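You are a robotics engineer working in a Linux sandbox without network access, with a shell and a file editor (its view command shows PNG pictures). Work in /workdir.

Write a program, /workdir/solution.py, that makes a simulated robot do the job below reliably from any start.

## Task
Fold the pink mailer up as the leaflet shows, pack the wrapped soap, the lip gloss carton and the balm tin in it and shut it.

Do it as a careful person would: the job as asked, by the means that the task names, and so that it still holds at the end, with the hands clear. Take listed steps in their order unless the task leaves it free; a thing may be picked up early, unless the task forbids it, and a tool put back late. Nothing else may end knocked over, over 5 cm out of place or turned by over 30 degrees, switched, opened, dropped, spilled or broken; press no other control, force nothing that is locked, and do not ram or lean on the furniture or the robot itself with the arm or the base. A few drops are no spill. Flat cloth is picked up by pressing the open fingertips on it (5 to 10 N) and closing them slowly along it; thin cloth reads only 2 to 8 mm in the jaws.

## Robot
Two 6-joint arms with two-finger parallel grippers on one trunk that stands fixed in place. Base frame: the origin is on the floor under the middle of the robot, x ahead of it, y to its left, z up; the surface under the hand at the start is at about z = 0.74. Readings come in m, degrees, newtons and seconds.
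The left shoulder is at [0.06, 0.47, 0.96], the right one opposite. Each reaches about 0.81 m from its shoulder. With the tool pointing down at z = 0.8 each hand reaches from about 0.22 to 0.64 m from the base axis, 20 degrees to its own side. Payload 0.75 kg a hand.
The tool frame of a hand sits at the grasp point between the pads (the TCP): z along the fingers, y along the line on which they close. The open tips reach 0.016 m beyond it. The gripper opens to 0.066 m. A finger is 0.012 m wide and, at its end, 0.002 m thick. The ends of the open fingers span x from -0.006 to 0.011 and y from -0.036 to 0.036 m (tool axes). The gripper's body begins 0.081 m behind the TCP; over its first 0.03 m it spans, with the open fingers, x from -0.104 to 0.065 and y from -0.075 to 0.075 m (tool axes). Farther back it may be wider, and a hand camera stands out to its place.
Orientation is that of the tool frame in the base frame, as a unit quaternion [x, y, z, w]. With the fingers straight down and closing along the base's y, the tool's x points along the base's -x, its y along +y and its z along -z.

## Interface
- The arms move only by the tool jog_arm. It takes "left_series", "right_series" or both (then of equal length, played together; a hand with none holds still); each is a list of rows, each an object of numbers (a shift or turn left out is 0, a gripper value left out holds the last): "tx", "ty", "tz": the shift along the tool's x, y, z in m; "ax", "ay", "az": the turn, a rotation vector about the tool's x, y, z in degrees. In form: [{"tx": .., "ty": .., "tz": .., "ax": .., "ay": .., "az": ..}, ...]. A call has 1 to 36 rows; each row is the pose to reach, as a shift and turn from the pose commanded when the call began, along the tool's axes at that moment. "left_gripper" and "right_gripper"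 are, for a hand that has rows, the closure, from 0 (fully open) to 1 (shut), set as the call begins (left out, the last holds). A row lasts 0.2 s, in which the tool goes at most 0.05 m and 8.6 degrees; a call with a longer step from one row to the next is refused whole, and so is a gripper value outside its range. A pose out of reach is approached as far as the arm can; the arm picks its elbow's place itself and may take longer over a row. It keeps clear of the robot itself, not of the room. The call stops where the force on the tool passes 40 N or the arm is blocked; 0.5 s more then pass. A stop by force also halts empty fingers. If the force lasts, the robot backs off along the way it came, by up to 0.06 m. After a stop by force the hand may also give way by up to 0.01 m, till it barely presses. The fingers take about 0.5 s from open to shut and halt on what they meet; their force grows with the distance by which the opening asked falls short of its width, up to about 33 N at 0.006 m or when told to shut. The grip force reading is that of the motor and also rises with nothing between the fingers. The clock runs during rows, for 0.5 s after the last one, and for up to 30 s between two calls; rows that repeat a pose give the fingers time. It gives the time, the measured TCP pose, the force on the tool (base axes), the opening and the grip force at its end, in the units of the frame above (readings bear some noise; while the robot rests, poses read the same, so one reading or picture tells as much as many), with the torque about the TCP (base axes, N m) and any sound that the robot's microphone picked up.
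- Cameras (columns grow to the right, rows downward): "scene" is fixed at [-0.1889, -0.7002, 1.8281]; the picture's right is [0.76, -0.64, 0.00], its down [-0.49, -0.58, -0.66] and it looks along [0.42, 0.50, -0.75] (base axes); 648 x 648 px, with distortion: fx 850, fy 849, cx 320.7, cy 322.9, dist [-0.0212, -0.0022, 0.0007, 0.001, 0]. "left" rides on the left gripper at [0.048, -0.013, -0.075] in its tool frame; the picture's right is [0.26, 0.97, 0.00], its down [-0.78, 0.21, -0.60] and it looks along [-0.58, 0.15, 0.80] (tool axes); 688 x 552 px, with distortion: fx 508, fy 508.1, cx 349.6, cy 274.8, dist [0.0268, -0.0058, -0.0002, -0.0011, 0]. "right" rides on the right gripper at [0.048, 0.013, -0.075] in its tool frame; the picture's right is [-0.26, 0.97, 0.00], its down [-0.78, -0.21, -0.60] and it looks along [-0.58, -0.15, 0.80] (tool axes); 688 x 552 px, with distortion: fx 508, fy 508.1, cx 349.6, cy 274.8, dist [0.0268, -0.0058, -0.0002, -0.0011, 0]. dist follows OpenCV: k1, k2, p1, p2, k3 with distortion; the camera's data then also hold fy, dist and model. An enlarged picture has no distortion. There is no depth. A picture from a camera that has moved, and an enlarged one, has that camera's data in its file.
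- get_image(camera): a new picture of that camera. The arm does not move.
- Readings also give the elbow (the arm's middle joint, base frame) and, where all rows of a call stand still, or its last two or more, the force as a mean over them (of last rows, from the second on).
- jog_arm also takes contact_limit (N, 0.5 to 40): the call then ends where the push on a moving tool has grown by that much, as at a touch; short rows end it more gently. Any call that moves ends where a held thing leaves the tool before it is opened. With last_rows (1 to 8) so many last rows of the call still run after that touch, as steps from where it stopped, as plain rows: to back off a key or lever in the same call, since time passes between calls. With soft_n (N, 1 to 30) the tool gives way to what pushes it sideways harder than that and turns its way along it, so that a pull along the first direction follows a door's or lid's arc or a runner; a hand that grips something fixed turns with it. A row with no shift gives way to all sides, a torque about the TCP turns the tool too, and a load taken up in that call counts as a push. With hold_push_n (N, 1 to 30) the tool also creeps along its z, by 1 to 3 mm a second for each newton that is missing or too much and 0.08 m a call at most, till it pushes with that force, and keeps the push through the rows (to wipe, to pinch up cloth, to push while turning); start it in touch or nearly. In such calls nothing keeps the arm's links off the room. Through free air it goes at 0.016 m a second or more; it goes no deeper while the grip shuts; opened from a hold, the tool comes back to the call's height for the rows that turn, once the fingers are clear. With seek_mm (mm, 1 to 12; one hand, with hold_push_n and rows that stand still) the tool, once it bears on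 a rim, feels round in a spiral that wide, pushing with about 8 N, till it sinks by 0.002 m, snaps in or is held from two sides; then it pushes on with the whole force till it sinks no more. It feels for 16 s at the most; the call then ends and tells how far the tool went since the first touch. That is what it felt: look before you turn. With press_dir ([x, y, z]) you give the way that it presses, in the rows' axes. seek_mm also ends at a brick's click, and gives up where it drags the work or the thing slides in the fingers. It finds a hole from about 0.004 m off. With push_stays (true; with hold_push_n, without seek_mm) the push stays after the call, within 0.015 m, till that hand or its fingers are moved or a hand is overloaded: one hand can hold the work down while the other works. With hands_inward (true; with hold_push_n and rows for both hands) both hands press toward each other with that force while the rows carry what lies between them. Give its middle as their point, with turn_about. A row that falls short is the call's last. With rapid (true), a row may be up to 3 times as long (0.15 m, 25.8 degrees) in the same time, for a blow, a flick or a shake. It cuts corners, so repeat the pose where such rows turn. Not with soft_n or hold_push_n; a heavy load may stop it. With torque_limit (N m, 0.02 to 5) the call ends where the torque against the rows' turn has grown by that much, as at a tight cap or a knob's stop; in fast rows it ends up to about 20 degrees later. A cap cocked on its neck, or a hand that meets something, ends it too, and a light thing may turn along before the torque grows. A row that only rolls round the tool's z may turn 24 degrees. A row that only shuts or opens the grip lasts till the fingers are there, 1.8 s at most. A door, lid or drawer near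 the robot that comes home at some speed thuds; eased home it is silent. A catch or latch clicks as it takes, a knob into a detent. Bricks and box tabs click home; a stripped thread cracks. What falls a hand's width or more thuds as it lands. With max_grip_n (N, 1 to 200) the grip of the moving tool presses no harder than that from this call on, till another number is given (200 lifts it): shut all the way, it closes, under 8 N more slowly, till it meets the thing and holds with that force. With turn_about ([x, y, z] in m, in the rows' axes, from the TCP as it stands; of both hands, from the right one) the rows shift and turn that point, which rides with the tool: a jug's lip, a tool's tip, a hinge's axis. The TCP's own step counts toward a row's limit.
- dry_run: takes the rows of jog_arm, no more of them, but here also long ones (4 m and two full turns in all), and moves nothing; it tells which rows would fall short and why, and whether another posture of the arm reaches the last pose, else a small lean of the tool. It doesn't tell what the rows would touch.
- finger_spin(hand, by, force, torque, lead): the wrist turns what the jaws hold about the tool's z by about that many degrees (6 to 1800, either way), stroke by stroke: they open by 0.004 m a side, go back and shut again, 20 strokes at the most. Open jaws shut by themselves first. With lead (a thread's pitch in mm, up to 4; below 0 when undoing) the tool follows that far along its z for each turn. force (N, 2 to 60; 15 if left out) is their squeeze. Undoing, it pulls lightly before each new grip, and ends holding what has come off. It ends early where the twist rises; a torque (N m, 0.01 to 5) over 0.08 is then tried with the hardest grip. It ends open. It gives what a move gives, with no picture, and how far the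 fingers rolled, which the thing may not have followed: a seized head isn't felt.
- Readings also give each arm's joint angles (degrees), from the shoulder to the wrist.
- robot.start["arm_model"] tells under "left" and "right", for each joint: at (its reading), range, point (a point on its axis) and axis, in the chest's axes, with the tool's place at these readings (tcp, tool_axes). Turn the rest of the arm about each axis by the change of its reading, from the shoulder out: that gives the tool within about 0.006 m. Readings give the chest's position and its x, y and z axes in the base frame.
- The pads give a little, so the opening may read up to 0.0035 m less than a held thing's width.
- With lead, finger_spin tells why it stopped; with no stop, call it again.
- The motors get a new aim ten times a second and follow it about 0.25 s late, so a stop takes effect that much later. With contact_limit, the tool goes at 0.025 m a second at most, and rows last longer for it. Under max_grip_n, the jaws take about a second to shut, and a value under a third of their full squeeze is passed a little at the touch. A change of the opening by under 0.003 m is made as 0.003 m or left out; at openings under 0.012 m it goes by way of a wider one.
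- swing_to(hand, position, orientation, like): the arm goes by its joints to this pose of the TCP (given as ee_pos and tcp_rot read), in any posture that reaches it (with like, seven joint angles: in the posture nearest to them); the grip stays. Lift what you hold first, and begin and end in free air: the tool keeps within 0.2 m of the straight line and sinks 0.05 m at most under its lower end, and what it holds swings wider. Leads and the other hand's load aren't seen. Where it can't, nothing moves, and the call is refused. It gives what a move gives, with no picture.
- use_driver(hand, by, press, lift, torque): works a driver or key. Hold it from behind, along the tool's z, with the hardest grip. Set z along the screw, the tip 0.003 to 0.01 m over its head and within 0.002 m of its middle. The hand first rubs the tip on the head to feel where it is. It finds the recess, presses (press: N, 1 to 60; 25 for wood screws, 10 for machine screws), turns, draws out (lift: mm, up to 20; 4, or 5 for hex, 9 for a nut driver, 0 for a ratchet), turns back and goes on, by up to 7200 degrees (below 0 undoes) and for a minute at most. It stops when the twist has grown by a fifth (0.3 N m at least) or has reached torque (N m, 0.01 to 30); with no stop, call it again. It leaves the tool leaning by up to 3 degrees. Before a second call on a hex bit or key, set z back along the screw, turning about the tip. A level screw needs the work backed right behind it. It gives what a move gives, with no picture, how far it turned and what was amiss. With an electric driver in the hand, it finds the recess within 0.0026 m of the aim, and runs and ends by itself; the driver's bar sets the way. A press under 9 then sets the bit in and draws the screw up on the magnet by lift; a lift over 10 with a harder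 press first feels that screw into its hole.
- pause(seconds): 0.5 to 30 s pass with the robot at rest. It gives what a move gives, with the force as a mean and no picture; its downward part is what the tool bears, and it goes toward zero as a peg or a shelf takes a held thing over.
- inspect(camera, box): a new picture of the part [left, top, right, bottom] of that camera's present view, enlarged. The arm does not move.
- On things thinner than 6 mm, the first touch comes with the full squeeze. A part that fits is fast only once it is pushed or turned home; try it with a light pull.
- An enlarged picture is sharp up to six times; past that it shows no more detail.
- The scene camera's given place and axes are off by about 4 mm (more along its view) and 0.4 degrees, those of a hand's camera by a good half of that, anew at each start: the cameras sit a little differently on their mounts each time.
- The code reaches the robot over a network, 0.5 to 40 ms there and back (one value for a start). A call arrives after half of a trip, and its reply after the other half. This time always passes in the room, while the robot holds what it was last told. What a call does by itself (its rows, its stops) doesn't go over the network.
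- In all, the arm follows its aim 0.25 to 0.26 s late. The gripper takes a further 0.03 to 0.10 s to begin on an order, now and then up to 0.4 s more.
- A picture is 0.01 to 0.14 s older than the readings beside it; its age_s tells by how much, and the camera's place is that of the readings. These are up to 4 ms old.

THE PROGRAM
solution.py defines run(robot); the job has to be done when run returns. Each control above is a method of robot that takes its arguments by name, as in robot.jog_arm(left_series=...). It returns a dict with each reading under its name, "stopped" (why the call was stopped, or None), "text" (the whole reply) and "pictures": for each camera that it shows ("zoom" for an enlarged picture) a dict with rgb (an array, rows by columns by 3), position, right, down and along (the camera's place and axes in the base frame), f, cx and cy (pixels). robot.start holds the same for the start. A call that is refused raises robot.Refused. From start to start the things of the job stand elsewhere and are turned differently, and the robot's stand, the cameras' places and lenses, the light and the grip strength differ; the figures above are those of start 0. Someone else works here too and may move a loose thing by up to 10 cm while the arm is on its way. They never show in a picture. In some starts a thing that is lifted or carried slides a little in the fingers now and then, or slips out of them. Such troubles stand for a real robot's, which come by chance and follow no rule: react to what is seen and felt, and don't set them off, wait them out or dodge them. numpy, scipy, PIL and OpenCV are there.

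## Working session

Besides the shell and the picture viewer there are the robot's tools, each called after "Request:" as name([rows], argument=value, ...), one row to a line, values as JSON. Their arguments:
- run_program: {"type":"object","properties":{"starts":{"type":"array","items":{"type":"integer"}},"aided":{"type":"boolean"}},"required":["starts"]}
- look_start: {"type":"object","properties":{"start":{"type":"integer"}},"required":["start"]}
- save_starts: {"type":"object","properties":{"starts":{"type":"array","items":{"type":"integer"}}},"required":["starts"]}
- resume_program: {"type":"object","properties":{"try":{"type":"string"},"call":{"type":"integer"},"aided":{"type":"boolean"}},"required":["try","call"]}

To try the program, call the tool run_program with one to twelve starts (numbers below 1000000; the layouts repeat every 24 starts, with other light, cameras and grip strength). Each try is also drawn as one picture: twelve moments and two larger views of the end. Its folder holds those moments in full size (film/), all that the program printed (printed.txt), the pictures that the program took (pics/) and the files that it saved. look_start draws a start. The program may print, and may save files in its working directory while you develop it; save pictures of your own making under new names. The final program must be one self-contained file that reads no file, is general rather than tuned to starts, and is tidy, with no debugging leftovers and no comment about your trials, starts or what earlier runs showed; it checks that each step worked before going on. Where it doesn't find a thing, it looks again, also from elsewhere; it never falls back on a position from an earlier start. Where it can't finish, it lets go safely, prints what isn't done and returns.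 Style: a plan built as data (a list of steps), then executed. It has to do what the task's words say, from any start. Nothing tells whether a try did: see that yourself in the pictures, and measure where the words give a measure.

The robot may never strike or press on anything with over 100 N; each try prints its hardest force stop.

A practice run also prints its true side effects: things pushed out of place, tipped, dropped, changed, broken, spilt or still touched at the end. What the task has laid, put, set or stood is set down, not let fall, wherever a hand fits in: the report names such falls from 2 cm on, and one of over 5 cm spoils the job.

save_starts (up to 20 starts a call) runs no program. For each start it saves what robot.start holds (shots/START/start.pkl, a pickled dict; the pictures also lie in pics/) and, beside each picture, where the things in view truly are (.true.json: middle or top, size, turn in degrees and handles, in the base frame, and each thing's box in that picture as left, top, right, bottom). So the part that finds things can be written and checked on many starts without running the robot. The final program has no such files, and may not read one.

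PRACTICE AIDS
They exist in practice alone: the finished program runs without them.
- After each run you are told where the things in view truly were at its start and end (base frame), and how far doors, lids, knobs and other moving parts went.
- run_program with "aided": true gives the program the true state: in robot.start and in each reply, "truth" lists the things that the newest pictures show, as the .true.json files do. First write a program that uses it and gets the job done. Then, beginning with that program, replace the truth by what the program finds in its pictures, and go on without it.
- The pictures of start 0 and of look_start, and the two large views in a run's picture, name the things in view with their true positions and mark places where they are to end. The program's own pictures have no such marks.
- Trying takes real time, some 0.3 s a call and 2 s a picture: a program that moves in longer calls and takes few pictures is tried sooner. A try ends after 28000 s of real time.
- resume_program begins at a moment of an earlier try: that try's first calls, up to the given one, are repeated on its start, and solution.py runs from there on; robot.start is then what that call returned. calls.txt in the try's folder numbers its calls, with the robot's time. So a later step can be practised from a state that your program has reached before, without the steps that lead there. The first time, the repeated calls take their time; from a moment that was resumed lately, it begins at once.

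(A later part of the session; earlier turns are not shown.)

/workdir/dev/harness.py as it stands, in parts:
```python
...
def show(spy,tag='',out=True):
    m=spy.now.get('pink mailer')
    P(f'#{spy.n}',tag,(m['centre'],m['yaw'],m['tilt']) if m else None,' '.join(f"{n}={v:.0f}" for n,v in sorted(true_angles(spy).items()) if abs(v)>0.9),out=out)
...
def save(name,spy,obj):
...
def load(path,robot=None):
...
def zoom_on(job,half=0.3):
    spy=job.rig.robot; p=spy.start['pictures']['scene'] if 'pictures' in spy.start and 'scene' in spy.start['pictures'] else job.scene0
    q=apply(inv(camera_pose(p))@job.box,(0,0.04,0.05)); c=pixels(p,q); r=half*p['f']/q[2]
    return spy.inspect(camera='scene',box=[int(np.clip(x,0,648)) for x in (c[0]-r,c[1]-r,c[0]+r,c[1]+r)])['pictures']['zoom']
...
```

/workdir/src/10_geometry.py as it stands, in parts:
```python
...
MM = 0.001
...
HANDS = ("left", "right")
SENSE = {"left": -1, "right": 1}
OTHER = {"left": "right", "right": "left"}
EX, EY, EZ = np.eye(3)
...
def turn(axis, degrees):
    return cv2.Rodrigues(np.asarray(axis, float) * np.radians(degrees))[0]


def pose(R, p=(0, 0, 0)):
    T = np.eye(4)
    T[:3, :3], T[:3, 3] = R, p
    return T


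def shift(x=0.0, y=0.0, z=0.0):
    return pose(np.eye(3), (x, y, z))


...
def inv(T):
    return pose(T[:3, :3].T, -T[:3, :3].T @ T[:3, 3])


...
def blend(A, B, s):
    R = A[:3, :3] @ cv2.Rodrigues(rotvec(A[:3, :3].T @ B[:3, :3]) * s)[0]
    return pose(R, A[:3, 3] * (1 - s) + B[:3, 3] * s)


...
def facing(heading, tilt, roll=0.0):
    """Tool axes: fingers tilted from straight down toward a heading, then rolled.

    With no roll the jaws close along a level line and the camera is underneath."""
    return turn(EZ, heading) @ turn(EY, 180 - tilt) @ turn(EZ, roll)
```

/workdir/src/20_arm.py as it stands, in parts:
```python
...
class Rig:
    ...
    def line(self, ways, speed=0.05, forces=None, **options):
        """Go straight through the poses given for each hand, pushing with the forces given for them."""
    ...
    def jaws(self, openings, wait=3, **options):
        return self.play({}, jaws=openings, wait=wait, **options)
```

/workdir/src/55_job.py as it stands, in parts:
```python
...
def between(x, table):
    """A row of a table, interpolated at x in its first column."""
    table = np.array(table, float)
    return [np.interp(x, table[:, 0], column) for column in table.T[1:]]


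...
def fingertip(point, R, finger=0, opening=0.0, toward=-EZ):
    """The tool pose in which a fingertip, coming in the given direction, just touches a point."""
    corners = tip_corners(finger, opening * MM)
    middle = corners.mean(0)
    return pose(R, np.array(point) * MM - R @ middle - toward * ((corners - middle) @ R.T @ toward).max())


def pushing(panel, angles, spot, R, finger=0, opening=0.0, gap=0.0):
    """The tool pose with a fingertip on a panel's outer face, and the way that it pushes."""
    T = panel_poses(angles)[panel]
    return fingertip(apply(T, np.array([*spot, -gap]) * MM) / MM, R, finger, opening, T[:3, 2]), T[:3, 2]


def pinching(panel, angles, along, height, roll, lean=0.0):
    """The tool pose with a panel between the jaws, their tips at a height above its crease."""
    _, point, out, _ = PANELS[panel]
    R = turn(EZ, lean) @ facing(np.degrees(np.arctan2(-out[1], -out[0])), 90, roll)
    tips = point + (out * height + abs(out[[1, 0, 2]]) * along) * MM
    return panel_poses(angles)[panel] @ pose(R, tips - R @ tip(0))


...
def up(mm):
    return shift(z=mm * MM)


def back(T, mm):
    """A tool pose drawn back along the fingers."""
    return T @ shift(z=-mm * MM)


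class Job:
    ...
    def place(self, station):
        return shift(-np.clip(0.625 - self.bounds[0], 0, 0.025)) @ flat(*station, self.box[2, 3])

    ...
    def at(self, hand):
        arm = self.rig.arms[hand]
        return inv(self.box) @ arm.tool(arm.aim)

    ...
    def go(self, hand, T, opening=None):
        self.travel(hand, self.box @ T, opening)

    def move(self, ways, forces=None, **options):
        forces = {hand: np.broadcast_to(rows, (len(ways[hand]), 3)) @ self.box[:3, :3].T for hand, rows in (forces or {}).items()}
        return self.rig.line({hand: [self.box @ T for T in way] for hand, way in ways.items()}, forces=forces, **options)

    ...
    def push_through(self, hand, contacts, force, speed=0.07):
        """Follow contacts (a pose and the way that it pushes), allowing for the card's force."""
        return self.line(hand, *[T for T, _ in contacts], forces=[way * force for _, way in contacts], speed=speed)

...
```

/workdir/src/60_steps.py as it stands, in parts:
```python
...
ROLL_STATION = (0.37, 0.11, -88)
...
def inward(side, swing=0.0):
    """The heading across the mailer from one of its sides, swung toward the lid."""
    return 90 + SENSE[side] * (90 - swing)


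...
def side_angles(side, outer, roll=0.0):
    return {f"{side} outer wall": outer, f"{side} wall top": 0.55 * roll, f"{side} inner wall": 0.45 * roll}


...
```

```bash
cd /workdir; cat > /tmp/roll.py <<'E'
def roll_part(job, side, station):
    sense, holder, clicks = SENSE[side], OTHER[side], job.rig.clicks
    def grip(angle):
        return pinching("front wall", {"front wall": angle}, -sense * 35, 30, -90 * sense, -22 * sense)
    def axes(tilt, lean):
        return turn(EX, lean) @ facing(inward(side), tilt, 90 * sense)
    def contact(outer, roll=0.0, opening=0.0):
        R = axes(*between(outer + roll, [(15, 46, 0), (45, 55, 0), (90, 36, 0), (135, 22, 10), (180, 12, 22)]))
        return pushing(f"{side} inner wall", side_angles(side, outer, roll), (sense * 207, -8), R, int(np.sign(-sense * R[0, 1])), opening)
    def astride(opening, height):
        return fingertip((sense * (96.5 - opening / 2), -5, height), axes(0, 22))
    first = job.angles["front wall"]
    job.go(holder, back(grip(first), 55), opening=40)
    job.line(holder, grip(first))
    job.jaws(holder, 0)
    edge = 95 if job.angles[f"{holder} outer wall"] > 45 else 227
    rise = np.degrees(np.arcsin(62 / (227 + edge)))
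    def tipped(share):
        return shift(-sense * edge * MM) @ pose(turn(EY, -sense * rise * share)) @ shift(sense * edge * MM) @ grip(first)
    under = contact(14)[0]
    job.go(side, up(15) @ shift(sense * 0.055) @ under, opening=0)
    job.line(holder, tipped(0.5), tipped(1))
    job.line(side, under)
    job.move({holder: [tipped(0.3), tipped(0), grip(91)], side: [under, contact(16)[0], contact(16)[0]]}, forces={holder: [0 * EZ, -8 * EZ, -18 * EZ]})
    job.push_through(side, [contact(angle) for angle in np.linspace(20, 90, 8)], 2.5)
    if station is not None:
        held = {hand: job.at(hand) for hand in HANDS}
        job.line(holder, held[holder], forces=-10 * EZ)
        station = job.place(station)
        way = [inv(job.box) @ blend(job.box, station, s) for s in (0.25, 0.5, 0.75, 1)]
        job.move({hand: [T @ held[hand] for T in way] for hand in HANDS})
        job.box = station
        job.line(holder, held[holder], forces=-18 * EZ)
    for opening in (22, 44, 66):
        job.line(side, contact(90, opening / 4, opening)[0], opening=opening)
    job.push_through(side, [contact(90, roll, 66) for roll in (30, 45, 60, 75, 90, 100)], 6)
    job.line(side, contact(90, 115, 56)[0], opening=56)
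    return grip,axes,contact,astride
E
cat /tmp/roll.py - <<'E' | dev/mk.sh
def run(robot):
    spy,job=load('053_start0/ck_10.pkl',robot)
    side,holder,sense='right','left',1
    grip,axes,contact,astride=roll_part(job,side,ROLL_STATION)
    save('a',spy,job)
    job.line(holder, grip(91), forces=np.zeros(3))
    job.jaws(holder, 30)
    job.line(holder, back(grip(90), 60), shift(-sense * 0.08, 0, 0.04) @ back(grip(90), 60), speed=0.12)
    for opening, height in ((46, 36), (36, 26), (26, 20), (17, 16), (9, 16)):
        job.line(side, astride(opening, height), opening=opening * (opening > 11), forces=-3 * EZ, wait=1); show(spy,opening)
    save('b',spy,job); zoom_on(job,0.15); show(spy,'b')
    job.line(side, astride(11, 16), opening=30, forces=np.zeros(3), wait=1); show(spy,'open')
    for f in (15,25,32):
        pass
    job.line(side, astride(11, 30)); spy.get_image(camera='right'); spy.get_image(camera='left');show(spy,'up')
E
```

```text
(no output)
```

Request:
resume_program(try="053_start0", call=204, aided=true)

```text
start 0: the program ran to its end; ended at 555 s after 32 calls; force stops 0; side effects: gift right side is still touched; gift right inner is still touched; picture: runs/056_start0/film.png
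truly, at the start (base frame, m): pink mailer middle [0.354, 0.098, 0.741], turned -117.0 degrees; wrapped soap middle [0.373, -0.42, 0.755], turned -180.0 degrees; pink mailer inside top [0.357, 0.096, 0.743], turned -117.0 degrees; lip gloss carton middle [0.372, -0.335, 0.755], turned -180.0 degrees; project board middle [0.372, -0.335, 0.743], turned -180.0 degrees; pink mailer right outer wall middle [0.298, -0.014, 0.741], turned to -0.0 degrees (shut 90.0, open 0.0); pink mailer right wall top middle [0.282, -0.045, 0.741], turned to 0.0 degrees (shut 90.0, open 0.0); pink mailer right front ear middle [0.222, 0.034, 0.741], turned to -0.0 degrees (shut 90.0, open 0.0); pink mailer right inner wall middle [0.267, -0.076, 0.741], turned to 0.0 degrees (shut 90.0, open 0.0); pink mailer right back ear middle [0.381, -0.046, 0.741], turned to 0.0 degrees (shut 90.0, open 0.0); pink mailer front wall middle [0.273, 0.138, 0.741], turned to 0.0 degrees (shut 90.0, open 0.0); pink mailer back wall middle [0.435, 0.057, 0.741], turned to -0.0 degrees (shut 90.0, open 0.0); pink mailer right lid wing middle [0.468, -0.077, 0.741], turned to 0.0 degrees (shut 90.0, open 0.0); pink mailer lid middle [0.514, 0.017, 0.741], turned to -0.0 degrees (shut 90.0, open 0.0); pink mailer left outer wall middle [0.41, 0.209, 0.741], turned to -0.0 degrees (shut 90.0, open 0.0); pink mailer left front ear middle [0.326, 0.241, 0.741], turned to -0.0 degrees (shut 90.0, open 0.0)
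truly, at the end (base frame, m): pink mailer middle [0.37, 0.102, 0.75], turned -87.0 degrees; wrapped soap middle [0.373, -0.42, 0.755], turned -180.0 degrees; lip gloss carton middle [0.372, -0.335, 0.755], turned -180.0 degrees; balm tin middle [0.372, -0.255, 0.754], turned -180.0 degrees; pink mailer right inner wall middle [0.379, 0.027, 0.788], turned to 91.4 degrees (shut 90.0, open 0.0); pink mailer right outer wall middle [0.379, 0.008, 0.782], turned to 88.4 degrees (shut 90.0, open 0.0); pink mailer right front ear middle [0.343, 0.01, 0.789], turned to 89.2 degrees (shut 90.0, open 0.0); pink mailer right wall top middle [0.384, 0.011, 0.815], turned to 65.3 degrees (shut 90.0, open 0.0); pink mailer right back ear middle [0.416, 0.014, 0.778], turned to 89.2 degrees (shut 90.0, open 0.0); pink mailer front wall middle [0.312, 0.099, 0.79], turned to 82.8 degrees (shut 90.0, open 0.0); pink mailer back wall middle [0.436, 0.106, 0.772], turned to 82.8 degrees (shut 90.0, open 0.0); pink mailer left front ear middle [0.333, 0.19, 0.789], turned to 90.7 degrees (shut 90.0, open 0.0); pink mailer right lid wing middle [0.466, 0.002, 0.859], turned to 1.2 degrees (shut 90.0, open 0.0); pink mailer left wall top middle [0.361, 0.262, 0.75], turned to 0.8 degrees (shut 90.0, open 0.0); pink mailer lid middle [0.46, 0.107, 0.858], turned to 0.2 degrees (shut 90.0, open 0.0); pink mailer left outer wall middle [0.363, 0.227, 0.75], turned to 0.1 degrees (shut 90.0, open 0.0)
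truly, parts that move: pink mailer right outer wall turns from 90 (shut) to 0 (open) degrees: -0 at the start, -0.1 to 90.3 on the way, 88.4 at the end; pink mailer right wall top turns from 90 (shut) to 0 (open) degrees: 0 at the start, 0 to 77.2 on the way, 65.3 at the end; pink mailer right front ear turns from 90 (shut) to 0 (open) degrees: -0 at the start, -1.1 to 143.2 on the way, 89.2 at the end; pink mailer right inner wall turns from 90 (shut) to 0 (open) degrees: 0 at the start, 0 to 110.3 on the way, 91.4 at the end; pink mailer right back ear turns from 90 (shut) to 0 (open) degrees: 0 at the start, -18.7 to 143.1 on the way, 89.2 at the end; pink mailer front wall turns from 90 (shut) to 0 (open) degrees: 0 at the start, 0 to 92 on the way, 82.8 at the end; pink mailer back wall turns from 90 (shut) to 0 (open) degrees: -0 at the start, -0 to 144.4 on the way, 82.8 at the end; pink mailer right lid wing turns from 90 (shut) to 0 (open) degrees: 0 at the start, 0 to 1.3 on the way, 1.2 at the end
#224 46 ([0.371, 0.112, 0.741], -87.0, 0) bw=82 fw=83 lfe=91 llwi=-5 rbe=89 rfe=89 riw=59 rlwi=1 row=88 rwto=74
#225 36 ([0.371, 0.112, 0.741], -87.0, 0) bw=82 fw=83 lfe=91 llwi=-5 rbe=89 rfe=89 riw=72 rlwi=1 row=88 rwto=77
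#226 26 ([0.371, 0.112, 0.741], -86.0, 0) bw=82 fw=83 lfe=91 llwi=-5 rbe=89 rfe=89 riw=83 rlwi=1 row=89 rwto=77
STOP 227 stopped in row 2 (right hand): the held thing left the tool; the commanded pose is now the
#230 17 ([0.372, 0.113, 0.741], -87.0, 0) bw=83 fw=83 lfe=91 llwi=-5 rbe=89 rfe=89 riw=94 rlwi=1 row=89 rwto=76
#231 9 ([0.372, 0.114, 0.742], -87.0, 0) bw=83 fw=83 lfe=91 llwi=-5 rbe=90 rfe=90 riw=110 rlwi=1 row=90 rwto=70
#232 b ([0.372, 0.114, 0.742], -87.0, 0) bw=83 fw=83 lfe=91 llwi=-5 rbe=90 rfe=90 riw=110 rlwi=1 row=90 rwto=70
#233 open ([0.371, 0.103, 0.741], -86.0, 0) bw=83 fw=83 lfe=91 llwi=-5 rbe=89 rfe=89 riw=92 rlwi=1 row=88 rwto=65
#236 up ([0.37, 0.102, 0.75], -87.0, 8) bw=83 fw=83 lfe=91 rbe=89 rfe=89 riw=91 rlwi=1 row=88 rwto=65
```

```bash
cd /workdir; wc -l src/* dev/*
```

```text
    96 src/10_geometry.py
   320 src/20_arm.py
    90 src/30_camera.py
   125 src/40_blank.py
    46 src/45_mailer.py
    70 src/47_ways.py
    57 src/50_survey.py
   153 src/55_job.py
   423 src/60_steps.py
   121 dev/base0.py
    81 dev/coll.py
    51 dev/dry.py
   239 dev/harness.py
    17 dev/lib.py
     3 dev/mk.sh
    12 dev/mont.py
    18 dev/plot.py
    19 dev/rect.py
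    66 dev/vis0.py
  2007 total
```

```bash
cd /workdir; cat src/10_geometry.py src/20_arm.py
```

```text
import re

import cv2
import numpy as np
from scipy import ndimage
from scipy.optimize import least_squares
from scipy.sparse.csgraph import dijkstra
from scipy.spatial import ConvexHull
from scipy.spatial.transform import Rotation

# Lengths are in metres and angles in degrees unless a name says otherwise.
MM = 0.001
TABLE = 0.74
HANDS = ("left", "right")
SENSE = {"left": -1, "right": 1}
OTHER = {"left": "right", "right": "left"}
EX, EY, EZ = np.eye(3)


class Trouble(Exception):
    """A step that could not be done."""


# ---------------------------------------------------------------- geometry

def unit(v):
    v = np.asarray(v, float)
    return v / np.linalg.norm(v)


def turn(axis, degrees):
    return cv2.Rodrigues(np.asarray(axis, float) * np.radians(degrees))[0]


def pose(R, p=(0, 0, 0)):
    T = np.eye(4)
    T[:3, :3], T[:3, 3] = R, p
    return T


def shift(x=0.0, y=0.0, z=0.0):
    return pose(np.eye(3), (x, y, z))


def flat(x, y, yaw, z=0.0):
    return pose(turn(EZ, yaw), (x, y, z))


def yaw_of(T):
    return np.degrees(np.arctan2(T[1, 0], T[0, 0]))


def inv(T):
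    return pose(T[:3, :3].T, -T[:3, :3].T @ T[:3, 3])


def apply(T, points):
    return np.asarray(points, float) @ T[:3, :3].T + T[:3, 3]


def twist(x):
    """The pose of a shift (m) and a rotation vector (radians)."""
    return pose(cv2.Rodrigues(np.array(x[3:6], float))[0], x[:3])


def rotvec(R):
    return Rotation.from_matrix(R[:3, :3]).as_rotvec()


def apart(A, B):
    """Distance and angle between two poses."""
    cosine = (np.trace(A[:3, :3].T @ B[:3, :3]) - 1) / 2
    return np.linalg.norm(A[:3, 3] - B[:3, 3]), np.degrees(np.arccos(np.clip(cosine, -1, 1)))


def blend(A, B, s):
    R = A[:3, :3] @ cv2.Rodrigues(rotvec(A[:3, :3].T @ B[:3, :3]) * s)[0]
    return pose(R, A[:3, 3] * (1 - s) + B[:3, 3] * s)


def wrap(degrees, period=360):
    return (degrees + period / 2) % period - period / 2


def soften(r):
    """Residuals under a Cauchy loss."""
    return np.sign(r) * np.sqrt(np.log1p(r * r))


def facing(heading, tilt, roll=0.0):
    """Tool axes: fingers tilted from straight down toward a heading, then rolled.

    With no roll the jaws close along a level line and the camera is underneath."""
    return turn(EZ, heading) @ turn(EY, 180 - tilt) @ turn(EZ, roll)


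# ---------------------------------------------------------------- one arm

UPPER_ARM, FOREARM, WRIST_TO_TCP, ELBOW_BEND = 0.3059, 0.3, 0.1997, 11.23
JOINT_LOW = np.array([-172, -100, 16, -165, -100, -162.0])
JOINT_HIGH = np.array([172, 67.5, 172, 165, 122, 162.0])
JOINT_FRICTION = np.array([0.15, 0.57, 0.4, 0.13, 0.25, 0.1])    # degrees of lag
JOINT_DRAG = np.array([0.0, 0.09, 0.0, 0.0, 0.0, 0.0])           # more lag, per N m of weight
JOINT_SAG = np.array([0.0, 0.215, 0.12, 0.4, 0.4, 0.0])          # degrees per N m of weight
JOINT_GIVE = np.array([0.4, 0.19, 0.15, 0.6, 0.6, 2.0])          # degrees per N m of push
FULL_OPENING = 0.066
TIP_X, TIP_Z = 0.0032, 0.0159
FINGER_BALLS = np.array([(3, 1.5, 11, 5), (2, 5, -2, 9), (1, 9, -18, 14), (0, 15, -38, 21), (0, 15, -60, 25)]) * MM
HAND_BALLS = np.array([*[(0, y, -81, 23) for y in (-58, -29, 0, 29, 58)], (43, 10, -86, 29), (43, -10, -86, 29),
                       (0, 0, -120, 41), (0, 0, -160, 41), (-48, 0, -122, 24), (-84, 0, -108, 30)]) * MM
FOREARM_BALLS = 7


def tip(finger=0, opening=FULL_OPENING):
    """The end of a finger (-1 or 1 along the tool's y; 0 is between them), in tool axes."""
    return np.array([TIP_X, finger * opening / 2, TIP_Z])


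class Arm:
    """Kinematics of an arm, with what has been learnt of its offsets and friction."""

    push = np.zeros(3)                     # the force that the fingertips are to press with

    def __init__(self, name):
        self.name = name
        self.sense = -1 if name == "left" else 1
        self.shoulder = np.array([0.06, -0.47 * self.sense, 0.96])
        self.offset = np.zeros(6)          # true joint angles less their readings
        self.camera = np.eye(4)            # the camera's true pose in the tool frame
        self.bias = np.zeros((2, 6))       # lag that the model misses, going down and up
        self.lead = np.zeros(6)            # the way that each joint was last driven
        self.joints = self.aim = self.command = None
        self.opening = FULL_OPENING

    def chain(self, q):
        """The joints' axes, points on them and the tool's pose."""
        R1 = turn(EZ, self.sense * q[0])
        elbow = self.shoulder + R1 @ turn(EY, q[1] + ELBOW_BEND)[:, 2] * UPPER_ARM
        R2 = R1 @ turn(EY, q[1] + q[2])
        wrist = elbow + R2[:, 2] * FOREARM
        R3 = R2 @ turn(EZ, self.sense * q[3])
        R = R3 @ turn(EY, q[4]) @ turn(EZ, self.sense * q[5])
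        axes = np.array([self.sense * EZ, R1[:, 1], R1[:, 1],
                         self.sense * R2[:, 2], R3[:, 1], self.sense * R[:, 2]])
        points = np.array([self.shoulder, self.shoulder, elbow, wrist, wrist, wrist])
        return axes, points, pose(R, wrist + R[:, 2] * WRIST_TO_TCP)

    def tool(self, q=None):
        return self.chain(self.joints if q is None else q)[2]

    def jacobian(self, q):
        """Shift of the TCP for a degree of each joint."""
        axes, points, T = self.chain(q)
        return np.cross(axes, T[:3, 3] - points).T * np.radians(1)

    def solve(self, T):
        """Joint angles for a tool pose, or None where it is out of reach."""
        w = T[:3, 3] - WRIST_TO_TCP * T[:3, 2] - self.shoulder
        d = np.linalg.norm(w)
        if not 0.05 < d < UPPER_ARM + FOREARM:
            return None
        heading = np.degrees(np.arctan2(w[1], w[0]))
        bend = np.degrees(np.arccos((d * d - UPPER_ARM ** 2 - FOREARM ** 2) / (2 * UPPER_ARM * FOREARM)))
        lean = np.degrees(np.arctan2(np.hypot(w[0], w[1]), w[2])
                          - np.arccos((d * d + UPPER_ARM ** 2 - FOREARM ** 2) / (2 * UPPER_ARM * d)))
        R = (turn(EZ, heading) @ turn(EY, lean + bend)).T @ T[:3, :3]
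        roll, pitch, spin = np.degrees([np.arctan2(R[1, 2], R[0, 2]), np.arccos(np.clip(R[2, 2], -1, 1)),
                                        np.arctan2(R[2, 1], -R[2, 0])])
        return np.array([self.sense * heading, lean - ELBOW_BEND, bend + ELBOW_BEND,
                         self.sense * roll, pitch, self.sense * spin])

    def margin(self, T):
        """Degrees that a pose leaves to the joints' limits and to a straight wrist."""
        q = self.solve(T)
        if q is None:
            return -90.0
        q = q - self.offset
        return min((q - JOINT_LOW).min(), (JOINT_HIGH - q).min(), q[4] - 8)

    def body(self, q, opening=FULL_OPENING):
        """Balls that stand for the hand and the forearm: rows of a centre and a radius."""
        _, points, T = self.chain(q)
        balls = np.vstack([FINGER_BALLS + (0, opening / 2, 0, 0), FINGER_BALLS * (1, -1, 1, 1) - (0, opening / 2, 0, 0), HAND_BALLS])
        balls[:, :3] = apply(T, balls[:, :3])
        return np.vstack([balls, np.linspace([*points[3], 0.036], [*points[2], 0.05], FOREARM_BALLS)])

    def weight_torque(self, q):
        axes, points, T = self.chain(q)
        masses = ((0.79, 0.3 * points[1] + 0.7 * points[2], 1), (0.73, (points[2] + points[3]) / 2, 2),
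                  (0.115, points[3] + 0.04 * T[:3, 2], 4), (0.6, apply(T, (-0.015, 0, -0.1)), 5))
        torque = np.zeros(6)
        for mass, centre, last in masses:
            lever = centre - points[:last + 1]
            torque[:last + 1] += 9.81 * mass * (lever[:, 0] * axes[:last + 1, 1] - lever[:, 1] * axes[:last + 1, 0])
        return torque

    def order(self, q, lead):
        """The pose to command for the joints to come to rest at q when driven the ways of lead."""
        up = (lead + 1) / 2
        weight = self.weight_torque(q)
        lag = JOINT_SAG * weight - (JOINT_FRICTION + JOINT_DRAG * abs(weight)) * lead
        lag += self.bias[0] * (1 - up) + self.bias[1] * up - JOINT_GIVE * np.degrees(self.jacobian(q).T @ self.push)
        return self.tool(q - self.offset - lag)

    def read(self, reply):
        """Take the joints from a reply, refined by the finer reading of the TCP."""
        q = np.array(reply[self.name + "_joint angles"], float)[[0, 1, 3, 4, 5, 6]]
        J = self.jacobian(q)
        miss = np.array(reply[self.name + "_ee_pos"]) - self.tool(q)[:3, 3]
        q += J.T @ np.linalg.solve(J @ J.T + np.eye(3) * (0.12 * MM / 0.05) ** 2, miss)
        self.joints = q + self.offset
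        self.opening = reply[self.name + "_opening"]

    def rest(self):
        """The robot holds the arm where it is read."""
        self.command = self.tool(self.joints - self.offset)
        self.aim, self.lead, self.push = self.joints.copy(), np.zeros(6), np.zeros(3)

    def learn(self, moved):
        """Take up the lag seen after a move through free air."""
        for j in np.flatnonzero((abs(self.lead) > 0.99) & moved):
            self.bias[int(self.lead[j] > 0), j] += np.clip(0.85 * (self.joints[j] - self.aim[j]), -0.5, 0.5)
        self.bias = np.clip(self.bias, -0.8, 0.8)


# ---------------------------------------------------------------- both arms

class Rig:
    """Moves both arms along paths of true tool poses."""

    def __init__(self, robot):
        self.robot, self.clicks = robot, 0
        self.arms = {name: Arm(name) for name in HANDS}
        self.note(robot.start)
        for arm in self.arms.values():
            arm.rest()
            arm.camera = inv(arm.command) @ camera_pose(robot.start["pictures"][arm.name])

    def note(self, reply):
        self.reply = reply
        self.clicks += sum(line.count("click") for line in reply.get("text", "").splitlines() if line.startswith("heard"))
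        for arm in self.arms.values():
            arm.read(reply)

    def anchor(self, names=HANDS):
        """Make the commanded poses known."""
        for arm in (self.arms[name] for name in names):
            self.note(self.robot.swing_to(
                hand=arm.name, position=arm.command[:3, 3].tolist(),
                orientation=Rotation.from_matrix(arm.command[:3, :3]).as_quat().tolist()))

    def picture(self, camera):
        return self.robot.get_image(camera=camera)["pictures"][camera]

    def send(self, orders, jaws, **options):
        """Play commanded poses; tell whether they ran to their end."""
        while any(orders.values()):
            call, played = dict(options), 36
            for name, poses in orders.items():
                steps = [inv(self.arms[name].command) @ T for T in poses[:played]]
                call[name + "_series"] = [
                    dict(zip(("tx", "ty", "tz", "ax", "ay", "az"), [*S[:3, 3].tolist(), *np.degrees(rotvec(S)).tolist()]))
                    for S in steps]
                if name in jaws:
                    call[name + "_gripper"] = float(np.clip(1 - jaws[name] / FULL_OPENING, 0, 1))
            self.note(self.robot.jog_arm(**call))
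            stop = self.reply["stopped"] or ""
            if "held thing left" in stop:
                row = re.search(r"row (\d+)", stop)
                played = min(int(row.group(1)) if row else 1, len(steps))
                orders = self.rejoin({name: poses[played - 1:] for name, poses in orders.items()})
            elif "commanded pose is now the measured" in stop:
                idle = {name: [arm.command] for name, arm in self.arms.items() if name not in orders and arm.push.any()}
                rows = self.rejoin(idle, moved=[name for name in HANDS if name not in idle])
                if idle:
                    self.send({name: rows[name] for name in idle}, {})
                return False
            elif "out of reach" in self.reply["text"]:
                self.recover(orders)
                return False
            else:
                for name, poses in orders.items():
                    self.arms[name].command = poses[:played][-1]
                orders = {name: poses[played:] for name, poses in orders.items()}
        return True

    def rejoin(self, rest, moved=()):
        """After a stop, the orders that lead both hands back to the rest of their way."""
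        kept = {arm: (arm.aim, arm.lead, arm.push) for name, arm in self.arms.items() if name not in moved}
        count = max([1, *map(len, rest.values())])
        rest = {name: rest.get(name, [arm.command] * count) for name, arm in self.arms.items()}
        self.recover(HANDS)
        for arm, state in kept.items():
            arm.aim, arm.lead, arm.push = state
        orders = {name: [arm.command] for name, arm in self.arms.items()}
        self.extend(orders, {name: poses[0] for name, poses in rest.items()})
        return {name: orders[name][1:] + rest[name][1:] for name in HANDS}

    def recover(self, names):
        """After a stop, take up from where the hands are."""
        for arm in (self.arms[name] for name in names):
            arm.rest()
            arm.command = arm.order(arm.aim, arm.lead)
        try:
            self.anchor(names)
        except self.robot.Refused:
            for name in names:
                self.arms[name].rest()

    def play(self, tracks, jaws=None, pushes=None, wait=0, free=False, **options):
        """Follow rows of true joint angles, leading each joint by its friction."""
        jaws, pushes = jaws or {}, pushes or {}
        arms = [self.arms[name] for name in set(tracks) | set(jaws)]
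        count = max([len(rows) for rows in tracks.values()] + [1])
        before = {arm.name: arm.joints.copy() for arm in arms}
        orders = {arm.name: [arm.command] for arm in arms}
        for k in range(count):
            goals, leads = {}, {}
            for arm in arms:
                rows = tracks.get(arm.name, [arm.aim])
                goals[arm] = rows[min(k, len(rows) - 1)]
                leads[arm] = np.clip(arm.lead + (goals[arm] - arm.aim) / 0.04, -1, 1)
            if any(abs(leads[arm] - arm.lead)[1:3].max() > 1 for arm in arms):
                self.extend(orders, {arm.name: arm.order(arm.aim, leads[arm]) for arm in arms})
            for arm in arms:
                arm.bias *= np.exp(-abs(goals[arm] - arm.aim) / 25)
                arm.aim, arm.lead = goals[arm], leads[arm]
                arm.push = pushes[arm.name][k] if arm.name in pushes else arm.push
            self.extend(orders, {arm.name: arm.order(arm.aim, arm.lead) for arm in arms})
        done = self.send({name: poses[1:] + poses[-1:] * wait for name, poses in orders.items()}, jaws, **options)
        if done and free:
            for arm in arms:
                arm.learn(abs(arm.joints - before[arm.name]) > 0.15)
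        return done

    @staticmethod
    def extend(orders, poses):
        """Add one pose for each hand, in as many rows as the longest step needs."""
        gaps = [apart(orders[name][-1], T) for name, T in poses.items()]
        count = int(max(max(d / 0.047, a / 8.0) for d, a in gaps)) + 1
        for name, T in poses.items():
            last = orders[name][-1]
            orders[name] += [blend(last, T, (k + 1) / count) for k in range(count)]

    def reach(self, name, T):
        q = self.arms[name].solve(T)
        if q is None:
            raise Trouble(f"a pose is out of the {name} hand's reach")
        return q

    def line(self, ways, speed=0.05, forces=None, **options):
        """Go straight through the poses given for each hand, pushing with the forces given for them."""
        ways = {name: [way] if isinstance(way, np.ndarray) else list(way) for name, way in ways.items()}
        at = {name: self.arms[name].tool(self.arms[name].aim) for name in ways}
        tracks, pushes = {name: [] for name in ways}, {name: [self.arms[name].push] for name in forces or {}}
        for k in range(max(map(len, ways.values()))):
            to = {name: way[min(k, len(way) - 1)] for name, way in ways.items()}
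            longest = max(max(d, a * 0.0015) for d, a in (apart(at[name], to[name]) for name in ways))
            count = int(longest / (0.2 * speed) + 0.8) or 1
            for name in ways:
                tracks[name] += [self.reach(name, blend(at[name], to[name], (i + 1) / count)) for i in range(count)]
            for name, rows in pushes.items():
                rows += list(np.linspace(rows[-1], forces[name][k], count + 1)[1:])
            at = to
        return self.play(tracks, pushes={name: rows[1:] for name, rows in pushes.items()}, **options)

    def glide(self, ways, **options):
        """Go through the poses given for each hand by turning the joints evenly."""
        ways = {name: [way] if isinstance(way, np.ndarray) else list(way) for name, way in ways.items()}
        at = {name: self.arms[name].aim for name in ways}
        tracks = {name: [] for name in ways}
        legs = max(map(len, ways.values()))
        for k in range(legs):
            to = {name: self.reach(name, way[min(k, len(way) - 1)]) for name, way in ways.items()}
            count = int(max((abs(to[name] - at[name]) / (3.5, 3.5, 4.5, 6, 6, 7)).max() for name in ways)) + 1
            shares = list((np.arange(count) + 1) / count)
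            if k == legs - 1:
                shares[-1:] = [1 - 0.4 / count, 1 - 0.1 / count, 1]
            for name in ways:
                tracks[name] += [at[name] + (to[name] - at[name]) * s for s in shares]
            at = to
        return self.play(tracks, **{"free": True, **options})

    def settle(self, *names, within=0.6 * MM):
        """Correct hands that stand in free air until they are where they were sent."""
        for _ in range(4):
            orders = {}
            for arm in (self.arms[name] for name in names):
                miss, J = arm.aim - arm.joints, arm.jacobian(arm.aim)
                if np.linalg.norm(J @ miss) > within:
                    wrong = np.linalg.norm(J, axis=0) * abs(miss) > within / 3
                    arm.lead[wrong] = np.sign(miss[wrong])
                    orders[arm.name] = wrong
            if not orders:
                return
            self.play({name: [self.arms[name].aim] for name in orders})
            for name, wrong in orders.items():
                self.arms[name].learn(wrong)

    def press(self, forces):
        """Have hands that touch something press down on it from where they are."""
        orders = {}
        for name, force in forces.items():
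            arm = self.arms[name]
            first, start = arm.push, arm.tool(arm.aim)
            start[2, 3] = arm.tool()[2, 3]
            arm.aim, orders[name] = self.reach(name, start), []
            for share in (0.25, 0.5, 0.75, 1, 1):
                arm.push = first * (1 - share) - EZ * force * share
                orders[name].append(arm.order(arm.aim, arm.lead))
        return self.send(orders, {})

    def jaws(self, openings, wait=3, **options):
        return self.play({}, jaws=openings, wait=wait, **options)
```

```bash
cd /workdir; cat src/55_job.py src/45_mailer.py
```

```text
# ---------------------------------------------------------------- poses at the mailer
# From here on, places on the mailer are given in mm in its own frame.

def between(x, table):
    """A row of a table, interpolated at x in its first column."""
    table = np.array(table, float)
    return [np.interp(x, table[:, 0], column) for column in table.T[1:]]


def tip_corners(finger, opening):
    return np.array([(x, side * (opening / 2 + y), TIP_Z) for x in (-0.0016, 0.008) for y in (0, 0.0025)
                     for side in ((finger,) if finger else (-1, 1))])


def fingertip(point, R, finger=0, opening=0.0, toward=-EZ):
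    """The tool pose in which a fingertip, coming in the given direction, just touches a point."""
    corners = tip_corners(finger, opening * MM)
    middle = corners.mean(0)
    return pose(R, np.array(point) * MM - R @ middle - toward * ((corners - middle) @ R.T @ toward).max())


def pushing(panel, angles, spot, R, finger=0, opening=0.0, gap=0.0):
    """The tool pose with a fingertip on a panel's outer face, and the way that it pushes."""
    T = panel_poses(angles)[panel]
    return fingertip(apply(T, np.array([*spot, -gap]) * MM) / MM, R, finger, opening, T[:3, 2]), T[:3, 2]


def pinching(panel, angles, along, height, roll, lean=0.0):
    """The tool pose with a panel between the jaws, their tips at a height above its crease."""
    _, point, out, _ = PANELS[panel]
    R = turn(EZ, lean) @ facing(np.degrees(np.arctan2(-out[1], -out[0])), 90, roll)
    tips = point + (out * height + abs(out[[1, 0, 2]]) * along) * MM
    return panel_poses(angles)[panel] @ pose(R, tips - R @ tip(0))


def rocked(degrees):
    """The mailer's pose when it is tipped back about the crease of its back wall."""
    R, point = turn(EX, -degrees), np.array([0, 0.0595, 0])
    return pose(R, point - R @ point)


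def up(mm):
    return shift(z=mm * MM)


def back(T, mm):
    """A tool pose drawn back along the fingers."""
    return T @ shift(z=-mm * MM)


class Job:
    """The rig, what is known of the mailer, and moves given in the mailer's frame."""

    def __init__(self, rig, blank):
        self.rig, self.box, self.rock = rig, blank, 0.0
        self.bounds = free_bounds(blank)
        self.angles = {name: 0.0 for name in PANELS if name != "floor"}

    def place(self, station):
        return shift(-np.clip(0.625 - self.bounds[0], 0, 0.025)) @ flat(*station, self.box[2, 3])

    def ease(self, hand, poses, box=None):
        """How well a hand gets to poses: its least margin, in degrees to the joints' limits or in mm to the room."""
        arm, box = self.rig.arms[hand], self.box if box is None else box
        margin = min(arm.margin(box @ T) for T in poses)
        if margin < 0:
            return margin
        joints = np.array([arm.solve(box @ T) for T in poses])
        return min(margin, 162 - joints[:, 2].max(), room_gap(arm, np.array([*map(arm.body, joints)]), self.bounds).min() / MM + 12)

    def check_grip(self, hand, thing, least=0.8, most=7):
        if not least < self.rig.arms[hand].opening / MM < most:
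            raise Trouble(f"the {hand} hand has no hold of the {thing}")

    def look_closely(self, hand):
        """Refine the flat blank's place with a hand's camera."""
        arm, picture = self.rig.arms[hand], self.rig.picture(hand)
        camera = arm.tool() @ arm.camera
        seen, match = fit_blank(picture, inv(camera) @ self.box, slack=(0.003, 0.01), spans=(35, 20, 10, 5, 3))
        if len(match[0]) > 25:
            middle = match[0].mean(0)
            self.box = self.box @ shift((apply(inv(self.box) @ camera @ seen, middle) - middle)[0])

    def confirm(self):
        pass

    def at(self, hand):
        arm = self.rig.arms[hand]
        return inv(self.box) @ arm.tool(arm.aim)

    def bearing(self, hand, u=0, v=0):
        """The heading from a hand's shoulder to a place."""
        way = apply(self.box, (u * MM, v * MM, 0)) - self.rig.arms[hand].shoulder
        return np.degrees(np.arctan2(way[1], way[0])) - yaw_of(self.box)

    def panels(self):
        return {name: self.box @ rocked(self.rock) @ T for name, T in panel_poses(self.angles).items()}

    def travel(self, hand, goal, opening=None):
        """Take a hand through free air to a pose in the base frame."""
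        def gap(rows):
            balls = np.array([arm.body(q, width) for q in rows])
            return np.minimum(room_gap(arm, balls, self.bounds), work_gap(balls, panels, other.body(other.aim, other.opening)))
        arm, other, panels = self.rig.arms[hand], self.rig.arms[OTHER[hand]], self.panels()
        width = arm.opening if opening is None else opening * MM
        self.rig.reach(hand, goal)
        if not self.rig.glide({hand: find_way(arm, goal, gap, self.box[:3, 3])}, jaws={} if opening is None else {hand: width}):
            raise Trouble(f"the {hand} hand was stopped on its way")

    def go(self, hand, T, opening=None):
        self.travel(hand, self.box @ T, opening)

    def move(self, ways, forces=None, **options):
        forces = {hand: np.broadcast_to(rows, (len(ways[hand]), 3)) @ self.box[:3, :3].T for hand, rows in (forces or {}).items()}
        return self.rig.line({hand: [self.box @ T for T in way] for hand, way in ways.items()}, forces=forces, **options)

    def line(self, hand, *poses, forces=None, opening=None, **options):
        jaws = {} if opening is None else {hand: opening * MM}
        return self.move({hand: poses}, None if forces is None else {hand: forces}, jaws=jaws, **options)

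    def jaws(self, hand, opening, **options):
        return self.rig.jaws({hand: opening * MM}, **options)

    def push_through(self, hand, contacts, force, speed=0.07):
        """Follow contacts (a pose and the way that it pushes), allowing for the card's force."""
        return self.line(hand, *[T for T, _ in contacts], forces=[way * force for _, way in contacts], speed=speed)

    def hold_down(self, hand, spot, R, force):
        """Pin the mailer to the table with shut fingers."""
        self.go(hand, fingertip((*spot, 40), R), opening=0)
        self.line(hand, fingertip((*spot, 9), R), free=True)
        self.line(hand, fingertip((*spot, -1), R), speed=0.02)
        self.rig.press({hand: force})

    def let_up(self, hand, height=30):
        self.line(hand, up(4) @ self.at(hand), up(height) @ self.at(hand), forces=np.zeros(3), speed=0.12)

    def grip(self, hand, force):
        """Shut the jaws until they stand still, and tell their opening."""
        arm, before = self.rig.arms[hand], np.inf
        while before - arm.opening > MM:
            before = arm.opening
            self.jaws(hand, 0, max_grip_n=force, wait=4)
        return arm.opening / MM

    def park(self, *hands):
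        for hand in hands:
            arm = self.rig.arms[hand]
            if apart(arm.tool(arm.aim), parked(hand))[0] > 0.01:
                self.travel(hand, parked(hand))

    def wait(self, seconds):
        self.rig.note(self.rig.robot.pause(seconds=seconds))
# ---------------------------------------------------------------- the mailer's panels

def both_halves(half):
    return half + [(-u, v) for u, v in half[::-1] if u]


def panel_table():
    """For each panel: its parent, a point of its crease, the way out from it, and its outline (mm, laid flat)."""
    table = {
        "floor": (None, (0, 0), (0, 0), both_halves([(94, -59.5), (94, 59.5)])),
        "front wall": ("floor", (0, -59.5), (0, -1),
                       both_halves([(0, -111), (6, -113), (9.5, -117), (11, -122), (90.6, -122), (90.6, -59.5)])),
        "back wall": ("floor", (0, 59.5), (0, 1), both_halves([(90.6, 59.5), (90.6, 122.5), (82, 122.5)])),
        "lid": ("back wall", (0, 122.5), (0, 1), both_halves([(82, 122.5), (82, 230), (82, 237), (77.4, 237)])),
        "tuck flap": ("lid", (0, 237), (0, 1), both_halves(
            [(77.4, 237), (77.4, 273), (75.4, 281.6), (70.4, 288.8), (63.6, 293), (57, 294)]))}
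    ear = [(90.6, 62.4), (141.4, 62.4), (145, 66.4), (145, 104.6), (120, 118.3), (90.6, 120.3)]
    for side, sense in (("left", -1), ("right", 1)):
        for name, parent, crease, outline in (
                ("front ear", "front wall", 90.6, [(u, -v) for u, v in ear[::-1]]),
                ("back ear", "back wall", 90.6, ear),
                ("outer wall", "floor", 94, [(94, -60.5), (157, -60.5), (157, -56.4), (157, 56.4), (157, 60.5), (94, 60.5)]),
                ("wall top", side + " outer wall", 157, [(157, -56.4), (164, -56.1), (164, 56.1), (157, 56.4)]),
                ("inner wall", side + " wall top", 164, [
                    (164, -56.1), (224.4, -53.2), (224.4, -42), (227.5, -40), (227.5, -22), (224.4, -20), (224.4, 20),
                    (227.5, 22), (227.5, 40), (224.4, 42), (224.4, 53.2), (164, 56.1)]),
                ("lid wing", "lid", 82, [(82, 125), (91, 126.6), (100, 131), (108.4, 137), (116.4, 144.6), (124.4, 154.4),
                                         (130.4, 162.6), (136, 173), (136, 211.6), (82, 230)])):
            table[f"{side} {name}"] = (parent, (sense * crease, 0), (sense, 0), [(sense * u, v) for u, v in outline[::sense]])
    return {name: (parent, np.array([*point, 1.5]) * MM, np.array([*out, 0.0]), np.array(outline) * MM)
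            for name, (parent, point, out, outline) in table.items()}


PANELS = panel_table()


def panel_poses(angles):
    """For each panel, the pose that takes it from the flat blank to its folded place."""
    poses = {}
    for name, (parent, point, out, _) in PANELS.items():
        if parent is None:
            poses[name] = np.eye(4)
        else:
            R = turn(np.cross(out, EZ), angles.get(name, 0.0))
            poses[name] = poses[parent] @ pose(R, point - R @ point)
    return poses
```

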